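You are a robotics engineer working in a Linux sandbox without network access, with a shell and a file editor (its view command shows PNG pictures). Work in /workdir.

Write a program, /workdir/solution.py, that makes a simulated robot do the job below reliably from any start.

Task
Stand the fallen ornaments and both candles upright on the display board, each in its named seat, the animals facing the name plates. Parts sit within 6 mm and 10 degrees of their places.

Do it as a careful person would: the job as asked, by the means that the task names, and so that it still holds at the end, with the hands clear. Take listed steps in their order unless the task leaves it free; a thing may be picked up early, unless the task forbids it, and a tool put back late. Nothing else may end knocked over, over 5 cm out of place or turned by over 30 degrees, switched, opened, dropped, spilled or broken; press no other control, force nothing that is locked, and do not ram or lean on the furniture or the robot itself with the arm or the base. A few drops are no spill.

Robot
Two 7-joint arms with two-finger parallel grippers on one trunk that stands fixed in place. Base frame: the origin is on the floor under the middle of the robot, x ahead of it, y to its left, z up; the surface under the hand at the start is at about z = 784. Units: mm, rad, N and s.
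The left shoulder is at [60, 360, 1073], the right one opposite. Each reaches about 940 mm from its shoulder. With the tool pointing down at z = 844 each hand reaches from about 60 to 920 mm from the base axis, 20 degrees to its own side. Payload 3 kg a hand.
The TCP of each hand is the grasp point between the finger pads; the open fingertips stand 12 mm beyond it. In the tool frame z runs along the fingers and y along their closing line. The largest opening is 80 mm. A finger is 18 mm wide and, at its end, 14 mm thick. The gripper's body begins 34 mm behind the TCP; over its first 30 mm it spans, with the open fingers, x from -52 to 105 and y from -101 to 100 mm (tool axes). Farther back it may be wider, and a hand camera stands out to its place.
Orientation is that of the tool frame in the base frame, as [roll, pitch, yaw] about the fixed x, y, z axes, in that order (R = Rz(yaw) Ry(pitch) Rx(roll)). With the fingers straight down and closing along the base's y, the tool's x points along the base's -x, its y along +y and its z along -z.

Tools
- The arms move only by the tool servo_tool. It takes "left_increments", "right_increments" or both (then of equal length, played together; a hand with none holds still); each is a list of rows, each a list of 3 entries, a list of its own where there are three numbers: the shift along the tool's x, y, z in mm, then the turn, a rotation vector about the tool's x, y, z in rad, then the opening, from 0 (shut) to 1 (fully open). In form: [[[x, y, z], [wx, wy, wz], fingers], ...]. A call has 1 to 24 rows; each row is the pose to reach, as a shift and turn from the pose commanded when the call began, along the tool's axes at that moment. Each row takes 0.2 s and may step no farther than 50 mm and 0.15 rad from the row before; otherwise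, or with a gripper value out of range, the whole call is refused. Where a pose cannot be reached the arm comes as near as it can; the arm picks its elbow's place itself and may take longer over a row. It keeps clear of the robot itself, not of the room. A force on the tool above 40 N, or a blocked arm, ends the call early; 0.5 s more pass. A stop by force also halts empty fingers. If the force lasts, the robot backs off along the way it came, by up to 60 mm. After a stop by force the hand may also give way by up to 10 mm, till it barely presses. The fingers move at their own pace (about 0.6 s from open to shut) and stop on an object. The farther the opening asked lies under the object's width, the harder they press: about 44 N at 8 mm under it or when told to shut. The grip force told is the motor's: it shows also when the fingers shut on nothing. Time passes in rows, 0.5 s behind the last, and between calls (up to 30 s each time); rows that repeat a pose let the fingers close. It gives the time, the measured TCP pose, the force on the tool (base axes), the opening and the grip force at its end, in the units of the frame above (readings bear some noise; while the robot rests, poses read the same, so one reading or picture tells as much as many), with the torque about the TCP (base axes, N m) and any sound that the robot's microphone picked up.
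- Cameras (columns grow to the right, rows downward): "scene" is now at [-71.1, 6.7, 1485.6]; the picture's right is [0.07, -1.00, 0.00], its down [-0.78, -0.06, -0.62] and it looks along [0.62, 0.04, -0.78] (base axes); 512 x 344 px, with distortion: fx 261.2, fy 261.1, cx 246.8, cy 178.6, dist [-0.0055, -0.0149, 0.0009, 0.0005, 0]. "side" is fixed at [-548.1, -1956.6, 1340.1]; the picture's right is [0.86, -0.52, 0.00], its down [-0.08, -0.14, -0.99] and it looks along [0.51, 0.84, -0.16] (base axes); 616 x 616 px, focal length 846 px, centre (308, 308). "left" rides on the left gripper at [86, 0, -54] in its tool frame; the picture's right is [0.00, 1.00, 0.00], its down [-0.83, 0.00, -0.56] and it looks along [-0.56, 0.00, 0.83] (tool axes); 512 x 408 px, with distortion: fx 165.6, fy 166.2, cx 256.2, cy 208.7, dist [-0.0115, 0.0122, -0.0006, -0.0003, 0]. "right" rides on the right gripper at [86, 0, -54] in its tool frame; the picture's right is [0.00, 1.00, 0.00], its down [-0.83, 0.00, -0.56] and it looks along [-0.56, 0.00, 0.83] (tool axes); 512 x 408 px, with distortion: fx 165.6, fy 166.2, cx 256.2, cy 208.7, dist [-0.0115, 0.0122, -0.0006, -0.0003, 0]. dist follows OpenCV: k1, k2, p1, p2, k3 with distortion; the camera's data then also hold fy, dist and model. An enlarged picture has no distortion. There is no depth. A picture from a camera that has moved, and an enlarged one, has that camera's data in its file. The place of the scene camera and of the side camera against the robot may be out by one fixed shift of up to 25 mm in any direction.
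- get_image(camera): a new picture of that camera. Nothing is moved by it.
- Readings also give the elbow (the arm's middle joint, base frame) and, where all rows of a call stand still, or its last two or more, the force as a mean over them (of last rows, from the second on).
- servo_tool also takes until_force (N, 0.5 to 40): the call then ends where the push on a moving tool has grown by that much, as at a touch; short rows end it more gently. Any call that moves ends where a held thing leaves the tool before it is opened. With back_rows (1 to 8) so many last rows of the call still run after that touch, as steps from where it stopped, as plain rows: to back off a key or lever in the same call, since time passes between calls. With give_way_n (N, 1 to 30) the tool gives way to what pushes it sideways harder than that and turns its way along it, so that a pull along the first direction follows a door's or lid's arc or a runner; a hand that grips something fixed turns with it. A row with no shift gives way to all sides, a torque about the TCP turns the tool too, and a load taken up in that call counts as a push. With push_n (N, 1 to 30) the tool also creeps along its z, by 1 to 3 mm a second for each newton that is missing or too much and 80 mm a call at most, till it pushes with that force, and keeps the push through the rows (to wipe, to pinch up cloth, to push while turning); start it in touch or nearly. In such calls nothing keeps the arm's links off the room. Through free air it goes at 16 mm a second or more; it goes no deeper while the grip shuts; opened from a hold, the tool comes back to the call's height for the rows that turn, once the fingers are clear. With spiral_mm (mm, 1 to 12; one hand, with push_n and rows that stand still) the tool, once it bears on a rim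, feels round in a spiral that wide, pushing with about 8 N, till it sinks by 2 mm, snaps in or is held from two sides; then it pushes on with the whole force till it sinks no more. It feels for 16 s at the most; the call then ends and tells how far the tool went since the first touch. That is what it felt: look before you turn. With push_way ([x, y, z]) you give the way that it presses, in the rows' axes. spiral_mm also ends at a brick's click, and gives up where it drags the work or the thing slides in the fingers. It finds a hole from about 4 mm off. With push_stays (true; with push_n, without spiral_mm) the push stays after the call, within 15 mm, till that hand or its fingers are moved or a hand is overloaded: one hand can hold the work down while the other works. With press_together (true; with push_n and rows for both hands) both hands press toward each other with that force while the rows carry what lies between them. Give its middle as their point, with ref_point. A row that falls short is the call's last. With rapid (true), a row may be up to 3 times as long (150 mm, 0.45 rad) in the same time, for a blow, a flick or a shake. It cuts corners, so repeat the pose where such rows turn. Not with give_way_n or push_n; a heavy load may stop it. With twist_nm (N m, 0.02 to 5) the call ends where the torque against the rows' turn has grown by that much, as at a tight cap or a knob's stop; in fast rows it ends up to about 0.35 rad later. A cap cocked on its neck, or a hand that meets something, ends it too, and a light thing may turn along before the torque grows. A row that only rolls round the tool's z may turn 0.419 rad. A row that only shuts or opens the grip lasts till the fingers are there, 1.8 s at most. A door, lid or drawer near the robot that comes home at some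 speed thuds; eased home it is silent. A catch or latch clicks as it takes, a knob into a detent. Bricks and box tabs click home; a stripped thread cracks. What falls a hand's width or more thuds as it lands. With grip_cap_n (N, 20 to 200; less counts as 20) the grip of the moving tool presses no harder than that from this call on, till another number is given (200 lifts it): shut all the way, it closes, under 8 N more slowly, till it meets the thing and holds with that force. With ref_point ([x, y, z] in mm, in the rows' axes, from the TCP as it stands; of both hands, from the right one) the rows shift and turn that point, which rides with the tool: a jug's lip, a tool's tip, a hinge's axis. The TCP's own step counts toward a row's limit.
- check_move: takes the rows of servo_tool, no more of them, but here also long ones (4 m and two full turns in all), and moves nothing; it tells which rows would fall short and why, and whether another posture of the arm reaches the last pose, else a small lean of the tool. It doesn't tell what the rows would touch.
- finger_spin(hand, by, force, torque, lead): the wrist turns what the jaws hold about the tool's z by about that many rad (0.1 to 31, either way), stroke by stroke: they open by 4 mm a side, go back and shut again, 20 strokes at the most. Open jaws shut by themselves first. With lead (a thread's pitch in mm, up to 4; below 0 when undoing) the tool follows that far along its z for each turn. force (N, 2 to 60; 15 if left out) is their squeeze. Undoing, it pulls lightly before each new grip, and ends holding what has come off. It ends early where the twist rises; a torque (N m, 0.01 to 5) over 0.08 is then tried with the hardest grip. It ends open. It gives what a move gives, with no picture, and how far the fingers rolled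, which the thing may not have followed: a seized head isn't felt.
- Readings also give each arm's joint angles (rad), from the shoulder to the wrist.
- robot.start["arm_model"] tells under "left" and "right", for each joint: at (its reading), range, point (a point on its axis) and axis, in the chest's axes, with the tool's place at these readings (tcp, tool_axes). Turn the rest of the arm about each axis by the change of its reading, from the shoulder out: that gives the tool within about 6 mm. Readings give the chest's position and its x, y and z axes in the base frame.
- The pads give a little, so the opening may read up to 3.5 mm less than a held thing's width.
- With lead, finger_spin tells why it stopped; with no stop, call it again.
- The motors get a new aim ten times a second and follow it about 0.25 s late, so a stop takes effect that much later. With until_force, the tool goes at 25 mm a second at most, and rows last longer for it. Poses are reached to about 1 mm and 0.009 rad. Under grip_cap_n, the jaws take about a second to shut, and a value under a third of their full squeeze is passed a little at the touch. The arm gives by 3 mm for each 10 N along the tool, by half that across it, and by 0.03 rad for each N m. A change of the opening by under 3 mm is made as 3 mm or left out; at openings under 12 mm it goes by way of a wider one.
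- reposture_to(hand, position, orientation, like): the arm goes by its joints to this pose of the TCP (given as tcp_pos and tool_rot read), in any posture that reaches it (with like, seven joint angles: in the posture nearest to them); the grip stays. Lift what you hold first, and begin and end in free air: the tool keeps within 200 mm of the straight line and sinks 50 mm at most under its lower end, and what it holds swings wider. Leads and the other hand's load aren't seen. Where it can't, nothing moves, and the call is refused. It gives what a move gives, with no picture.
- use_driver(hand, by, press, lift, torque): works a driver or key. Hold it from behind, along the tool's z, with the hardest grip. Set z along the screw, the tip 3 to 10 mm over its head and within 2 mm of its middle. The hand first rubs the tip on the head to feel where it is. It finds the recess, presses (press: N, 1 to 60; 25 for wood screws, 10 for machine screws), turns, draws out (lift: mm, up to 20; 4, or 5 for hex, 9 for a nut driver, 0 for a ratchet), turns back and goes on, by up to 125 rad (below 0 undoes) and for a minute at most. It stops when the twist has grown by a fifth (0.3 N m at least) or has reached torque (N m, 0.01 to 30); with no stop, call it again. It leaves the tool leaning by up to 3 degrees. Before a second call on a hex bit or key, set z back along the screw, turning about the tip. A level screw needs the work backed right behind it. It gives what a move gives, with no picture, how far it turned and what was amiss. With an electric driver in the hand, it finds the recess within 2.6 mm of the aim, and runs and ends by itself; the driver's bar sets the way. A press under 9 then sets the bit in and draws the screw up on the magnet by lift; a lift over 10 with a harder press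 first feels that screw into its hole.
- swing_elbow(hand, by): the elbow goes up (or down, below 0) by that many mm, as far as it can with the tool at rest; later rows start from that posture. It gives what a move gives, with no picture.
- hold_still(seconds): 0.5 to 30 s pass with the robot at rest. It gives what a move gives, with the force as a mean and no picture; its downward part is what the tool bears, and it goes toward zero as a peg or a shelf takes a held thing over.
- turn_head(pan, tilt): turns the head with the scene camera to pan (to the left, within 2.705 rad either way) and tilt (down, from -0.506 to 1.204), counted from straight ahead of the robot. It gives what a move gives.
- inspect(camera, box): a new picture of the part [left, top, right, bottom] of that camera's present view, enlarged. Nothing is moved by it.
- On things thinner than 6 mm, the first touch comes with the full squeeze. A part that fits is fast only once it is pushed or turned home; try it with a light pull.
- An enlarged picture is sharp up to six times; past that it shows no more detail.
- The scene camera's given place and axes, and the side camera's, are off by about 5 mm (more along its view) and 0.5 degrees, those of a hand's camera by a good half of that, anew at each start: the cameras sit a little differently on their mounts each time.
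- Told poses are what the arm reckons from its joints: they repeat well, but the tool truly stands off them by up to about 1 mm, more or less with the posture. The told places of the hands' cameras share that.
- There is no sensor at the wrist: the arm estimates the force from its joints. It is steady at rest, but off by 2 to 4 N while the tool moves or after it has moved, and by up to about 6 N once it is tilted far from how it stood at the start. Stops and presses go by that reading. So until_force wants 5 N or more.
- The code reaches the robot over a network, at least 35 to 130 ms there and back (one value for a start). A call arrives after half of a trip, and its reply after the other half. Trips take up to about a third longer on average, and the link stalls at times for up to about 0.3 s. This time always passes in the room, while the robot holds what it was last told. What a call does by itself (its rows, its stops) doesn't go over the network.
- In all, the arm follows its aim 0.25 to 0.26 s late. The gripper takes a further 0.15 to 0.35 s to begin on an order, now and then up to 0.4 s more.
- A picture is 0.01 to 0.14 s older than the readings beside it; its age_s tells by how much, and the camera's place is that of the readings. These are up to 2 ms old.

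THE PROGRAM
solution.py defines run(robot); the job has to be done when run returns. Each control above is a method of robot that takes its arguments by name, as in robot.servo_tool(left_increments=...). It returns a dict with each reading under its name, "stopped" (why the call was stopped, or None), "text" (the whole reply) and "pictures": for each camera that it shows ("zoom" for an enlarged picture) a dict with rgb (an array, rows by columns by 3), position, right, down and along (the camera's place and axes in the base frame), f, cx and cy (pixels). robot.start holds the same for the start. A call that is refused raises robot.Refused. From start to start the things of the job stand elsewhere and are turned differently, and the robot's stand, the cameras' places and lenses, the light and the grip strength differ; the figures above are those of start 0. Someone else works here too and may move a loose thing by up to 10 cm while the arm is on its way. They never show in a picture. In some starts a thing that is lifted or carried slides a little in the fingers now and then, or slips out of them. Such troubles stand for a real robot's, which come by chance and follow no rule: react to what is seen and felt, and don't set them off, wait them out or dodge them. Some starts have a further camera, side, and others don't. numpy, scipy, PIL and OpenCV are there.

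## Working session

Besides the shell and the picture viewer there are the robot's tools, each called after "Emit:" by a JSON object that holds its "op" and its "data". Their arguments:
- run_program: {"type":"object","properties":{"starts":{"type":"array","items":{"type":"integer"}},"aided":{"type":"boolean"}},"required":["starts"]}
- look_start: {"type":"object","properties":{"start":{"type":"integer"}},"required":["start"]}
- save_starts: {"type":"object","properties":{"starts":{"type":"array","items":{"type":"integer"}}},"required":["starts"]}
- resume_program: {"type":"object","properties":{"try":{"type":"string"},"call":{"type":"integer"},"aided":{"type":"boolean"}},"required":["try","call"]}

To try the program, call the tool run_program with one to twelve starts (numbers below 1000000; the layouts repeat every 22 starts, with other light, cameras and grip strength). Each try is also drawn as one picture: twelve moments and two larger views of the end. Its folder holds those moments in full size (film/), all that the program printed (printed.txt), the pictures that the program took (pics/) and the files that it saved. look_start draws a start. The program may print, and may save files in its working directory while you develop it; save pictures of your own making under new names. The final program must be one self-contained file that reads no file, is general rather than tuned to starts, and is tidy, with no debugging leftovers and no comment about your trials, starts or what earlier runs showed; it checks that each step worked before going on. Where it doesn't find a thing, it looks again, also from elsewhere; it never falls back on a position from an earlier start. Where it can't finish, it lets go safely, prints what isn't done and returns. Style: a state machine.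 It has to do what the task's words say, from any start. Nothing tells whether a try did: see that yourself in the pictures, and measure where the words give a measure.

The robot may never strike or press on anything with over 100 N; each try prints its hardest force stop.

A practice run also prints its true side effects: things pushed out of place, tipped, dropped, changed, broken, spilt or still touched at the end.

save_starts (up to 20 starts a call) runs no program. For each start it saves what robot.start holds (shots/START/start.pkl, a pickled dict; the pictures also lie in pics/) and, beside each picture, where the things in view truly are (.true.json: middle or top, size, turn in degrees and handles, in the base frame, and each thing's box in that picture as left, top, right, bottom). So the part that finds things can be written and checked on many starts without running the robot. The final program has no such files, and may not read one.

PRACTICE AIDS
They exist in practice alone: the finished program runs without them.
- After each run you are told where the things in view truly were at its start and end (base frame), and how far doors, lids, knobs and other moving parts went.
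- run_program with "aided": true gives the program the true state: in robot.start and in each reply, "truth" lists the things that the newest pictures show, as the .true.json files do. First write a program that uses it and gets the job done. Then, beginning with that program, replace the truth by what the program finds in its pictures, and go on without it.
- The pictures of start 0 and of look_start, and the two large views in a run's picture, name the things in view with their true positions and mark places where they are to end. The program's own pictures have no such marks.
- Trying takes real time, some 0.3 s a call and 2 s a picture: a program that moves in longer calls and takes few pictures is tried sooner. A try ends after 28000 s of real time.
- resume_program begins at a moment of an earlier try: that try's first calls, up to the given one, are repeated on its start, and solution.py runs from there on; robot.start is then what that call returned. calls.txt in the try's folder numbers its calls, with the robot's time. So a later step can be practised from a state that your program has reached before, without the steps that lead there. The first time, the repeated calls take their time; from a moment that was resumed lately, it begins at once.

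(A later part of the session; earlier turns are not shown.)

```bash
cd /workdir && cat tools/ba.py; sed -n 1,60p tools/carve.py; python3 -c "
import json
for t in json.load(open('shots/0/pics/000_scene.true.json'))['things']: print({k:v for k,v in t.items() if k not in ('box','handles')})
print([k for k in json.load(open('shots/0/pics/000_scene.true.json'))])"
```

```text
import sys,json; sys.path.insert(0,'tools')
from cam import *
from scipy.optimize import least_squares
from scipy import ndimage as ndi
sh=[s for s in pickle.load(open(sys.argv[1]+'/shots.pkl','rb')) if s['tag']=='board' and s['cam']!='scene']
by=-35
S0=np.array([[10,287,40,40],[10,205,56,37],[10,122,58,40],[10,38,54,54],[10,-45,54,54],[10,-125,57,32],[10,-201,87,34],[10,-295,60,60]],float)
def edges(S,pl,depth):
    P=[];N=[];K=[]
    for i,(x,y,a,b) in enumerate(S):
        t=np.linspace(-.35,.35,6)
        for (cx,cy,w,h,k) in ((pl[0],y,pl[1],pl[2],0),(x,y,a,b,1),(x,y,a,b,2)):
            z=-depth if k==2 else 0
            if k and i in(3,4):
                an=np.arange(24)*np.pi/12; n=np.c_[np.cos(an),np.sin(an),0*an]; P+=list(n*a/2+[cx,cy,z]);N+=list(n);K+=[k]*24
            else:
                for s in(-1,1):
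                    P+=[[cx+s*w/2,cy+u*h,z] for u in t];N+=[[s,0,0]]*6
                    P+=[[cx+u*w,cy+s*h/2,z] for u in t];N+=[[0,s,0]]*6;K+=[k]*12
    return np.array(P,float),np.array(N,float),np.array(K)
def unpack(x):
    cal={'left':x[:6],'right':x[6:12]}; B=pose(rot(x[15:18]/300),np.array([518,by,801])+x[12:15]); S=S0+x[18:50].reshape(8,4); pl=np.array([-52,18,68])+x[50:53]
    per=x[54:].reshape(-1,6)
    return cal,B,S,pl,8+x[53],per
def pj(p,C,P):
    c=apply(inv(C),P); return np.c_[p['cx']+p['f']*c[:,0]/c[:,2],p['cy']+p['f']*c[:,1]/c[:,2]],c[:,2]
def cam(p,cal,e): c=cal[p['cam']]+e; return camT(p)@pose(rot(c[3:]/300),c[:3])
x=np.zeros(54+6*len(sh))
for rng in (7,4,2,1.5,1.5):
    cal,B,S,pl,dp,per=unpack(x); P,N,K=edges(S,pl,dp); obs=[]
    for p,e in zip(sh,per):
        C=cam(p,cal,e); W=apply(B,P); Nw=N@B[:3,:3].T; uv,z=pj(p,C,W); u2,_=pj(p,C,W+np.cross([0,0,1],Nw)); u3,_=pj(p,C,W+Nw)
        t=u2-uv; n=np.c_[t[:,1],-t[:,0]]/np.linalg.norm(t,axis=1)[:,None]; n*=np.sign(((u3-uv)*n).sum(1))[:,None]
        im=cv2.GaussianBlur(p['rgb'].astype(np.float32),(0,0),0.8)+4
        lum=im[...,1]/100; red=np.log(im[...,0]/im[...,1])*2
        view=unit(np.ones(3)); v=C[:3,3]-W; slope=(v*Nw).sum(1)/v[:,2]
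        s=np.linspace(-rng,rng,41); sc=((u3-uv)*n).sum(1); q=uv[:,None]+n[:,None]*(s[None,:,None]*sc[:,None,None])-.5
        g=lambda f:np.gradient(ndi.map_coordinates(f,[q[...,1],q[...,0]],order=1,mode='nearest'),s,axis=1)
        G=np.where((K==0)[:,None],-g(lum),np.where(((K==1)&(slope<-.15))[:,None],g(np.log(lum)),g(red)))
        j=G[:,1:-1].argmax(1)+1; r=np.arange(len(P)); a,b_,c=G[r,j-1],G[r,j],G[r,j+1]
        off=s[j]+np.clip(.5*(a-c)/(a-2*b_+c-1e-9),-1,1)*(s[1]-s[0])
        ok=(q.min((1,2))>1)&(q[...,0].max(1)<510)&(q[...,1].max(1)<p['rgb'].shape[0]-2)&(b_>0.1)&(j>1)&(j<39)&((K==0)|((K==1)&((slope>0.05)|((slope<-.3)&(rng<3))))|((K==2)&(slope<-.4)&(rng<5)))
        obs.append((ok,(uv+n*(off*sc)[:,None])[ok],n[ok],z[ok]/p['f']))
    def res(x,pr=True):
        cal,B,S,pl,dp,per=unpack(x); P,N,K=edges(S,pl,dp); W=apply(B,P); out=[]
        for p,e,(ok,t,n,k) in zip(sh,per,obs): out.append(((pj(p,cam(p,cal,e),W[ok])[0]-t)*n).sum(1)*k)
        if not pr: return out
        return np.concatenate(out+[x[:12]*.03,x[12:18]*[1,1,1,1,1,1],x[18:54]*.05,x[54:]*.5])
    x=least_squares(res,x,loss='soft_l1',f_scale=.3).x
    print(rng,[ (len(r),round(float(np.median(abs(r))),2)) for r in res(x,False)])
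np.set_printoptions(precision=2,suppress=True,linewidth=150)
cal,B,S,pl,dp,per=unpack(x);print(cal,x[12:18]);print(S);print(pl,dp);print(per)
import sys; sys.path.insert(0,'tools')
from fitlib import *
S,P=pickle.load(open('tools/shapes1.pkl','rb')); T=P['pot'][0]
sh=[p for p in load('007_start0') if p['tag'] in('flowers',)]
g=np.stack(np.meshgrid(np.arange(-190,111,4),np.arange(-200,141,4),np.arange(50,350,4),indexing='ij'),-1).reshape(-1,3).astype(float)
W=apply(T,g); ok=W[:,2]>783; miss=np.zeros(len(g)); seen=np.zeros(len(g)); ims=[]
for p in sh:
    f=feat(p); l=np.log(p['rgb'].astype(float)+8); r=l[...,0]-l[...,1]; b=l[...,2]-l[...,1]
    m=((r<0.02)&(b<-0.28))|((r>0.2)&(b>0.1))|((r<-0.2)&(b<-0.05))
    m=ndi.binary_opening(m,iterations=1); m|=ndi.binary_dilation(ndi.binary_opening((r>0.3)&(b>0.15),iterations=2),iterations=22)&(r>-0.1)&(b>-0.06)&(l[...,1]>4.7)&(abs(r-b)<0.2)
    lab,n=ndi.label(ndi.binary_dilation(m,iterations=5)); big=np.argmax(np.bincount(lab[lab>0])); m&=lab==big
    m=ndi.binary_fill_holes(ndi.binary_closing(m,iterations=7)); m=ndi.binary_dilation(m,iterations=2)
    Sp,I,C,L=expand(S['pot']); uv=proj(p,apply(T,Sp[:,:3])); mm=m.astype(np.uint8); cv2.fillConvexPoly(mm,cv2.convexHull(uv.astype(np.int32)),1)
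    uv=proj(p,W); H,Wd=m.shape; z=apply(inv(camT(p)),W)[:,2]; ins=(uv>=0).all(1)&(uv[:,0]<Wd)&(uv[:,1]<H)&(z>0)
    v=np.ones(len(g),bool); v[ins]=mm[uv[ins,1].astype(int),uv[ins,0].astype(int)]>0; miss+=~v; seen+=ins
    im=p['rgb'][:,:,::-1].copy(); cv2.drawContours(im,cv2.findContours(mm,cv2.RETR_LIST,cv2.CHAIN_APPROX_NONE)[0],-1,(0,255,255),1); ims.append(im)
keep=ok&(miss==0)&(seen>=3); V=g[keep]; print(len(V),V.min(0),V.max(0))
np.save('tools/flowers.npy',V)
for a,b in((0,2),(1,2),(0,1)):
    im=np.zeros((410,512,3),np.uint8); np.add.at(im,((380-V[:,b] if b==2 else 200-V[:,b]).astype(int),(V[:,a]+256).astype(int)),4); im=cv2.dilate(im,np.ones((4,4)))
    ims.append(ruler(im,-256,380 if b==2 else 200,1,50,1,-1))
grid(ims,3,'viz/m.png',512)
from scipy.spatial import cKDTree
from scipy.spatial.distance import cdist
keep&=(g[:,2]<=326)&(g[:,1]>-182)&~((abs(g[:,0])<44)&(abs(g[:,1])<44)&(g[:,2]<84))&(g[:,2]>70)
V=g[keep]; rs=np.random.default_rng(0); out=cKDTree(g[~keep]); C=V[rs.choice(len(V),5000,replace=False)]; r=out.query(C)[0]+np.where(C[:,2]<125,7,11)
r=np.minimum(r,(apply(T,C)[:,2]-784)+4)
surf=V[out.query(V)[0]<7]; surf=surf[rs.choice(len(surf),6000,replace=False)]; cov=cdist(C,surf)<r[:,None]+3; left=np.ones(len(surf),bool); B=[]
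for k in range(36):
    j=(cov[:,left].sum(1)).argmax(); B.append((*C[j],round(r[j]))); left&=~cov[j]
B=np.array(B,int); d=(cdist(surf,B[:,:3])-B[:,3]).min(1); print(np.percentile(d,[50,90,99,100])); print(sorted(map(tuple,B.tolist()),key=lambda b:b[2]))
ims=[]
for p in sh+[q for q in load('007_start0') if q['tag']=='touch'][:1]:
    im=p['rgb'][:,:,::-1].copy(); m=np.zeros(im.shape[:2],np.uint8); dirs=rs.normal(size=(200,3)); dirs/=np.linalg.norm(dirs,axis=1)[:,None]
    for b in B:
        Q=apply(T,b[:3]+dirs*b[3]); 
        if apply(inv(camT(p)),Q)[:,2].min()>10: cv2.fillConvexPoly(m,cv2.convexHull(proj(p,Q).astype(np.int32)),1)
    cv2.drawContours(im,cv2.findContours(m,cv2.RETR_LIST,cv2.CHAIN_APPROX_NONE)[0],-1,(0,255,255),1); ims.append(im)
grid(ims,3,'viz/m.png',420)
{'name': 'room spray bottle', 'centre': [678.0, 117.0, 806.0], 'size': [36.0, 36.0, 108.0], 'yaw': -84.0, 'tilt': 90, 'foot_top_z': [788.0, 824.0]}
{'name': 'toy panda', 'centre': [678.0, 1.0, 807.0], 'size': [89.0, 36.0, 57.0], 'yaw': -1.0, 'tilt': 103, 'foot_top_z': [780.0, 833.0]}
{'name': 'toy rhino', 'centre': [680.0, -116.0, 809.0], 'size': [103.0, 40.0, 55.0], 'yaw': -170.0, 'tilt': 119, 'foot_top_z': [772.0, 845.0]}
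{'name': 'gold candle', 'centre': [834.0, 128.0, 809.0], 'size': [51.0, 51.0, 62.0], 'yaw': -79.0, 'tilt': 89, 'foot_top_z': [780.0, 837.0]}
{'name': 'gold candle', 'centre': [795.0, -38.0, 815.0], 'size': [51.0, 51.0, 62.0], 'yaw': -87.0, 'tilt': 0, 'foot_top_z': [784.0, 846.0]}
{'name': 'toy lion', 'centre': [674.0, 228.0, 803.0], 'size': [102.0, 34.0, 62.0], 'yaw': 7.0, 'tilt': 85, 'foot_top_z': [783.0, 824.0]}
{'name': 'toy tiger', 'centre': [858.0, -136.0, 801.0], 'size': [140.0, 35.0, 60.0], 'yaw': 158.0, 'tilt': 87, 'foot_top_z': [782.0, 820.0]}
{'name': 'artificial flower pot', 'centre': [763.0, -325.0, 877.0], 'size': [278.0, 215.0, 326.0], 'yaw': -104.0, 'tilt': 84, 'foot_top_z': [752.0, 1001.0]}
{'name': 'lighter trigger', 'centre': [472.0, 793.0, 794.0], 'moves': 'slides', 'axis': [0.0, 1.0, 0.0], 'now': -0.0, 'shut_open': [0.0, 7.0]}
{'name': 'gas lighter', 'centre': [475.0, 762.0, 794.0], 'size': [235.0, 43.0, 20.0], 'yaw': -90.0, 'tilt': 0, 'foot_top_z': [784.0, 804.0]}
{'name': 'candle snuffer', 'centre': [537.0, 608.0, 802.0], 'size': [204.0, 27.0, 36.0], 'yaw': -88.0, 'tilt': 0, 'foot_top_z': [784.0, 820.0]}
{'name': 'display board', 'centre': [518.0, -35.0, 792.0], 'size': [680.0, 130.0, 17.0], 'yaw': -90.0, 'tilt': 0, 'foot_top_z': [784.0, 801.0]}
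{'name': 'sponge', 'centre': [615.0, 760.0, 800.0], 'corners': [[651.0, 720.0, 787.0], [639.0, 808.0, 787.0], [579.0, 800.0, 801.0], [592.0, 711.0, 813.0]], 'top_z': 816.0}
['time_s', 'things']
```

```bash
cd /workdir && sed -n 1088,1097p runs/018_start0/calls.txt | cut -c1-420; cat > /tmp/a.py <<'E'
d=load_rec('018'); r=d['views'][412]; T,w,q,_,_=r['hands']['right']; print(six(T),q)
c=Cell(FakeRobot(0)); a=c.hands['right'].arm; print(a.low,a.high)
print(a.follow(q,np.array([backed(T,-k) for k in (0,25,50,70)])))
r=d['views'][413]; print(r['tag'],r['hands']['right'][2])
r=d['views'][425]; T,w,q,_,_=r['hands']['right']; print(six(T),q); print(a.follow(q,np.array([backed(T,-k) for k in (0,25,50,70)])))
print([i for i,t in enumerate(d['tags']) if 'candle' in t[1] and t[0]!='scene'][:60])
E
tools/run.sh /tmp/a.py
```

```text
1088 1442.6 s inspect
1089 1446.3 s servo_tool
1090 1449.2 s reposture_to
1091 1449.2 s inspect
1092 1453.3 s servo_tool
1093 1455.0 s servo_tool
1094 1457.6 s servo_tool
1095 1460.2 s reposture_to
1096 1462.8 s reposture_to
1097 1462.8 s inspect
[841.7  -51.8  874.6  167.59  17.42 155.73] [ 0.41  1.03 -0.04  1.09 -0.06  0.66  0.82]
[-2.86 -1.73 -2.86  0.1  -2.86 -0.58 -3.65] [2.86 1.73 2.86 3.04 2.86 3.12 2.08]
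[[ 0.41  1.03 -0.04  1.09 -0.06  0.66  0.82]
 [ 0.4   1.12 -0.04  0.98 -0.05  0.67  0.82]
 [ 0.4   1.23 -0.03  0.84 -0.05  0.71  0.81]
 [ 0.39  1.36 -0.03  0.65 -0.05  0.77  0.81]]
survey tiger [-0.2  -1.   -0.03  2.85 -0.03  1.3  -0.21]
[841.6  -51.8  873.3  165.58  17.59 154.3 ] [ 0.41  1.02 -0.05  1.12 -0.02  0.61  0.81]
[[ 0.41  1.02 -0.05  1.12 -0.02  0.61  0.82]
 [ 0.41  1.11 -0.05  1.02 -0.01  0.62  0.81]
 [ 0.4   1.22 -0.05  0.88 -0.01  0.66  0.81]
 [ 0.4   1.34 -0.05  0.7  -0.01  0.71  0.81]]
[217, 218, 220, 222, 224, 226, 231, 232, 233, 234, 235, 237, 239, 241, 243, 248, 249, 250, 251, 253, 254, 255, 257, 259, 261, 262, 264, 266, 272, 273, 275, 276, 277, 279, 281, 283, 284, 286, 287, 289, 290, 292, 293, 295, 296, 298, 299, 301, 302, 304, 305, 307, 308, 310, 311, 313, 315, 317, 318, 320]
```

```bash
cd /workdir && tools/run.sh dev/view.py 018 217:candle 222:candle 231 233 235 394:candle 396:tiger 412:tiger && echo ok
```

```text
ok
```

View /workdir/viz/m.png

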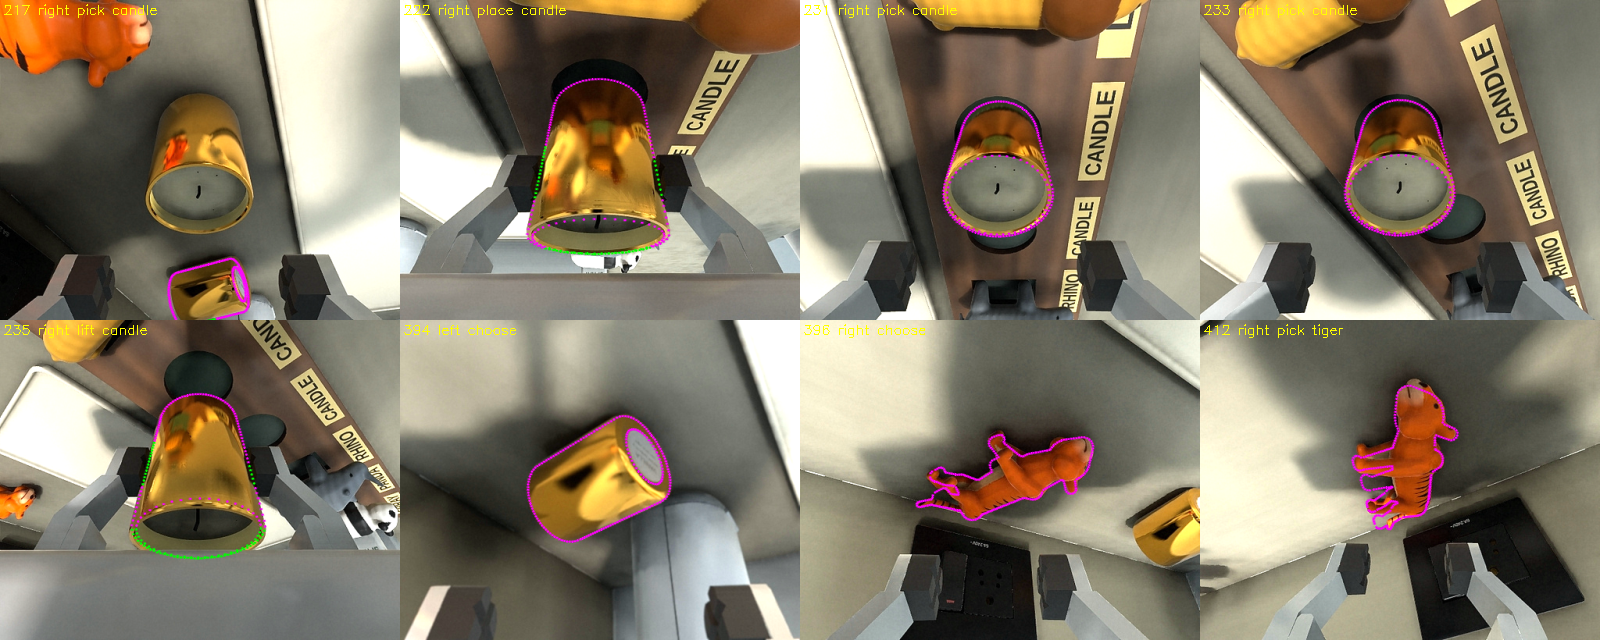

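```bash
cd /workdir && cp -r src src_018 && python3 - <<'E'
import re
def sub(f,a,b,n=1):
    s=open('src/'+f).read(); assert s.count(a)>=1,(f,a); assert n!=1 or s.count(a)==1,(f,a,s.count(a)); open('src/'+f,'w').write(s.replace(a,b))
# arm: the elbow cannot be stretched as far as its range says
sub('30_arm.py','''        self.low, self.high = np.array(model["range"]).T
''','''        self.low, self.high = np.array(model["range"]).T
        self.low[3] = max(self.low[3], self.STRETCHED)
''')
sub('30_arm.py','''    STIFFNESS = np.array([0.05, 0.1, 0.6, 0, 0.1, 0, 0.02])
''','''    STIFFNESS = np.array([0.05, 0.1, 0.6, 0, 0.1, 0, 0.02])
    STRETCHED = 0.64
''')
sub('30_arm.py','''        stretched = np.maximum(0, 0.9 - joints[..., 3])
        return ((self.STIFFNESS * (joints - self.REST) ** 2).sum(-1)
                + 20 * (np.maximum(0, 0.4 - slack) ** 2).sum(-1) + 20 * stretched ** 2)
''','''        return (self.STIFFNESS * (joints - self.REST) ** 2 + 20 * np.maximum(0, 0.4 - slack) ** 2).sum(-1)
''')
# shapes
sub('35_shapes.py','''            pieces.append((rim, across, np.full(len(rim), len(self.parts))))
''','''            near = (rim - rim.mean(0)) @ unit(eye - rim.mean(0)) > -2
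            pieces.append((rim[near], across[near], np.full(near.sum(), len(self.parts))))
''')
sub('35_shapes.py','''def animal_grips(hip, waist, shoulder, height):
    """By the flanks, or from back to belly between the legs."""
    flanks = [((x, 0, height), Y, ALL_ROUND, abs(x - waist) / 60) for x in np.linspace(hip, shoulder, 5)]
    return flanks + [((waist, 0, height), turn(X, roll) @ Z, ALL_ROUND, abs(roll) / 100) for roll in range(-40, 41, 10)]
''','''def animal_grips(waist, shoulder):
    """By the flanks at the waist or the shoulders, or from back to belly between the legs; each is (x, z)."""
    flanks = [((x, 0, z), Y, ALL_ROUND, cost) for (x, z), cost in ((waist, 0), (shoulder, 0.3))]
    return flanks + [((waist[0] - back, 0, waist[1]), turn(X, roll) @ Z, ALL_ROUND, abs(roll) / 100 + back / 20)
                     for roll in range(-40, 41, 10) for back in (0, 3)]
''')
sub('35_shapes.py','animal_grips(-23, 0, 8, 36)','animal_grips((0, 37), (21, 33))')
sub('35_shapes.py','animal_grips(-21, 0, 24, 35)','animal_grips((0, 35), (19.5, 34))')
sub('35_shapes.py','animal_grips(-23, 0, 23, 35)','animal_grips((0, 36), (20, 33))')
sub('35_shapes.py','animal_grips(-30, -3, 23, 38)','animal_grips((-3, 38), (19, 38))')
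# hand
sub('40_hand.py','''        self.load = self.grasp = None
        self.random''','''        self.load = self.grasp = None
        self.travelled = 0.0
        self.random''')
sub('40_hand.py','''    def travel(self, goal, tool=None, obstacles=None):
        """Goes through free air to a posture."""
        way = [self.joints] + self.find_way(goal, obstacles or self.cell.obstacles(self))
''','''    def travel(self, goal, tool=None):
        """Goes through free air to a posture."""
        self.withdraw()
        self.travelled = self.cell.readings["time_s"]
        way = [self.joints] + self.find_way(goal, self.cell.obstacles(self))
''')
sub('40_hand.py','''        while True:
            change = inverse(self.tool) @ target
''','''        for _ in range(4):
            change = inverse(self.tool) @ target
''')
sub('40_hand.py','''            if count <= 24:
                break
        distance, angle = difference(self.tool, target)
        if distance > 6 or angle > 3:
            raise Trouble(f"the {self.name} hand fell short")
        return False
''','''            if not departs(self.tool, target, 3, 2):
                break
        if departs(self.tool, target, 6, 3):
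            raise Trouble(f"the {self.name} hand fell short")
        return False
''')
sub('40_hand.py','''            distance, angle = difference(self.tool, target)
            if distance < 0.35 and angle < 0.25:
                break
            self.line(target)
''','''            if departs(self.tool, target, 0.35, 0.25):
                self.line(target)
''')
sub('10_geometry.py','''def tool_pose(''','''def departs(a, b, distance, angle, at=(0, 0, 0)):
    return np.greater(difference(a, b, at), (distance, angle)).any()


def nearest(frames, frame):
    return min(frames, key=lambda one: difference(one, frame)[1])


def tool_pose(''')
# finder
sub('54_finder.py','HELD_PLAY = np.array([3, 0.8, 3, 0.08, 0.15, 0.05])','HELD_PLAY = np.array([4, 1.5, 4, 0.08, 0.15, 0.08])')
sub('54_finder.py','''@ inverse(pivot) @ guess
    return frame
''','''@ inverse(pivot) @ guess
    return tool_pose(frame[:3, 3], frame[:3, 2], guess[:3, 1]) if shape.discs else frame
''')
sub('54_finder.py','''    seen = view.sees(points, [*screens, leaves])
''','''    seen = view.sees(points, [*screens, leaves]) & ~view.camera.cell.in_board(points)
''')
sub('54_finder.py','''    seen = view.sees(plane, screens) & ndimage''','''    seen = view.sees(plane, screens) & ndimage''')
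s=open('src/54_finder.py').read(); i=s.index('def guesses(')
s=s[:i]+'''def slid(frame, anchor, eye, ray, normal):
    """The pose slid across the plane with this normal until its point 'anchor' lies on the sight line."""
    point = apply(frame, anchor)
    return shifted(frame, eye + ray * ((point - eye) @ normal) / (ray @ normal) - point)


def best_matches(view, shape, frames, anchor, normal, screens, count):
    """Slides each pose to where its sketch matches the picture, and returns those that match best.

    The poses start with their anchors on one sight line.
    """
    leafy = shape.leafy
    cell_size, slack = (4.0, 20) if leafy else (2.0, 13)
    half = int((np.linalg.norm(shape.balls[:, :3] - anchor, axis=1) + shape.balls[:, 3]).max() / cell_size) + 5
    middle = apply(np.array(frames), anchor).mean(0)
    sight, distance = looking(view.eye, middle), np.linalg.norm(middle - view.eye)
    plane = picture_plane(sight, distance, cell_size, half + slack)
    seen = view.sees(plane, screens).astype(np.float32)
    blur = max(0.5, 0.4 * cell_size * view.focal / distance)
    colours = [colour for colour, _ in shape.parts] + [shape.sign] + ["pale"] * bool(shape.discs)
    tints = {colour: view.sample(cv2.GaussianBlur(view.tint(colour), (0, 0), blur), plane) for colour in set(colours)}
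    gains = {colour: (tint - 0.35) * seen * (1 if colour == shape.sign else 0.4) for colour, tint in tints.items()}
    tones = view.sample(cv2.GaussianBlur(view.tones, (0, 0), blur), plane) * np.float32((1, 2.5, 2))
    slopes = slopes_doubled(tones, 0.06) * seen[..., None]
    numbers = {colour: np.array([False] + [one == colour for one in colours], np.float32) for colour in gains}
    found = []
    for frame in frames:
        drawing = sketch(shape, inverse(sight) @ frame, distance / cell_size, half)
        body = ((drawing > 0) & (drawing != len(shape.parts) + 1)).astype(np.float32)
        contour = slopes_doubled(cv2.GaussianBlur(body, (0, 0), 0.9), 0.15)
        scores = cv2.matchTemplate(slopes, contour, cv2.TM_CCORR) * (6 if leafy else 1)
        for colour, gain in gains.items():
            scores += cv2.matchTemplate(gain, numbers[colour][drawing], cv2.TM_CCORR)
        row, column = np.unravel_index(scores.argmax(), scores.shape)
        found.append((scores.max(), slid(frame, anchor, view.eye, plane[row + half, column + half] - view.eye, normal)))
    chosen = []
    for _, frame in sorted(found, key=lambda one: -one[0]):
        if len(chosen) < count and all(departs(frame, other, 8, 14, shape.centre) for other in chosen):
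            chosen.append(frame)
    return chosen


def resting_guesses(view, shape, place, ground, screens):
    """The ways for the thing to lie about this place that match the picture best."""
    frames = [slid(shape.resting(turn(Z, yaw) @ rest, Z * ground), shape.sign_centre, view.eye, place - view.eye, Z)
              for rest in shape.rests
              for yaw in range(0, 360 // (shape.folds if abs(rest[2, 2]) > 0.99 and not shape.leafy else 1), 10)]
    return best_matches(view, shape, frames, shape.sign_centre, Z, screens, 6)


def held_guesses(view, shape, believed, pads, screens):
    """The ways for the thing to have swung and slid between the pads that match the picture best."""
    frames = [pads @ pose(turn(Y, swing)) @ inverse(pads) @ believed for swing in range(-40, 41, 8)]
    return best_matches(view, shape, frames, apply(inverse(believed), pads[:3, 3]), pads[:3, 1], screens, 3)
'''
open('src/54_finder.py','w').write(s)
sub('66_search.py','guesses(view, shape, unit(place - view.eye), cell.ground(place), screens)','resting_guesses(view, shape, place, cell.ground(place), screens)')
# cell
sub('60_cell.py','''    def on_board(self, point):
        return (np.abs(apply(inverse(self.board), point)[:2]) < BOARD_HALF).all()
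''','''    def park_hands(self):
        """Takes both hands out of the way, first the one that came last."""
        for hand in sorted(self.hands.values(), key=lambda hand: -hand.travelled):
            hand.park()

    def on_board(self, points):
        return (np.abs(apply(inverse(self.board), points)[..., :2]) < BOARD_HALF).all(-1)

    def in_board(self, points):
        return self.on_board(points) & (points[:, 2] < self.board[2, 3] + 1)
''')
sub('66_search.py','''    for hand in cell.hands.values():
        hand.park()
    view = overview(cell)''','''    cell.park_hands()
    view = overview(cell)''')
# reach
s=open('src/62_reach.py').read(); i=s.index('def plan_look(')
s=s[:i]+'''def plan_view(hand, points, distance, obstacles, screens, toll, leans):
    """A reach for a clear view of the points. The toll gives the costs of the ways (n, 3) from them to the eye."""
    target = points.mean(0)
    tools = viewpoints(hand, target, itertools.product(range(0, 360, 20), leans), (distance, distance + 60, distance + 130))
    eyes = apply(tools, hand.cell.cameras[hand.name].mount[:3, 3])
    costs = crowding(obstacles.hand_gap(tools, hand.width), 20, 45) + np.linalg.norm(eyes - target, axis=1) / 120
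    costs += toll(unit(eyes - target)) + [6 * screens.hide(eye, points).mean() for eye in eyes]
    return next(reaches(hand, tools[:, None], costs, obstacles), None)


def plan_look(hand, points, distance, earlier=(), subject=None):
    """A reach for a view from above, and from another side than the earlier eyes had."""
    def toll(ways):
        apart = np.arccos(np.clip(ways @ unit(np.reshape(earlier, (-1, 3)) - points.mean(0)).T, -1, 1)) / DEG
        return np.maximum(0, 0.7 - ways[:, 2]) * 4 + np.maximum(0, 50 - apart).sum(1) / 12

    cell = hand.cell
    leaves = [move_balls(subject.pose, subject.shape.foliage)] if subject else []
    screens = Obstacles([(np.eye(4), *ROBOT_STAND)], [hand.arm.column, *cell.screens(subject), *leaves])
    return plan_view(hand, points, distance, cell.obstacles(hand, parked=True), screens, toll, (0, 20, -20, 40))


def plan_watch(holder, goal):
    """A reach for the other hand to watch from the side while the holder sets its load down and draws back."""
    cell, shape, tools = holder.cell, holder.load.shape, np.array([shifted(goal, Z * 16), goal, backed(goal, 35), backed(goal, 70)])
    path, room = holder.arm.follow(holder.joints, tools), cell.obstacles(holder.other)
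    if path is None:
        return None
    solids = [holder.solid(joints, holder.grasp.opening) for joints in path]
    obstacles = Obstacles(room.boxes.boxes + [box for boxes, _ in solids for box in boxes],
                          [room.balls] + [one for _, balls in solids for one in balls])
    frame = tools[0] @ inverse(holder.grasp.tool)
    screens = Obstacles(solids[0][0], holder.solid(path[0], gripper=False)[1] + cell.screens() + [move_balls(frame, shape.foliage)])
    return plan_view(holder.other, shape.landmarks(frame), 200, obstacles, screens,
                     lambda ways: 5 * (1 - np.abs(ways @ goal[:3, 1])), (0, 15, 30, 42))
'''
s=s.replace('''    tools = [hanging((0, 0, 0), yaw, lean) for yaw, lean in attitudes]''','''    tools = [hanging((0, 0, 0), yaw, lean) for yaw, lean in attitudes]''')
open('src/62_reach.py','w').write(s)
sub('30_arm.py','''    def ball_gap(self, balls):''','''    def hide(self, eye, points):
        return screened(eye, points, self.balls) | self.boxes.cut(eye, points, 0)

    def ball_gap(self, balls):''')
sub('35_shapes.py','''    def lowest(self, frame):''','''    def landmarks(self, frame):
        """A few points spread over the thing."""
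        return apply(frame, self.spheres[::1 + len(self.spheres) // 16, :3])

    def lowest(self, frame):''')
E
grep -n "def colour_match" -A18 src/54_finder.py | head -5
```

```text
73:def colour_match(shape, frame, view, screens, otherwise):
74-    """How well the shape's sign colour fills the parts that should have it, and keeps to them."""
75-    centre, cell_size = apply(frame, shape.centre), shape.radius / 25
76-    if shape.leafy:
77-        leaves = apply(frame, shape.foliage[:, :3])
```

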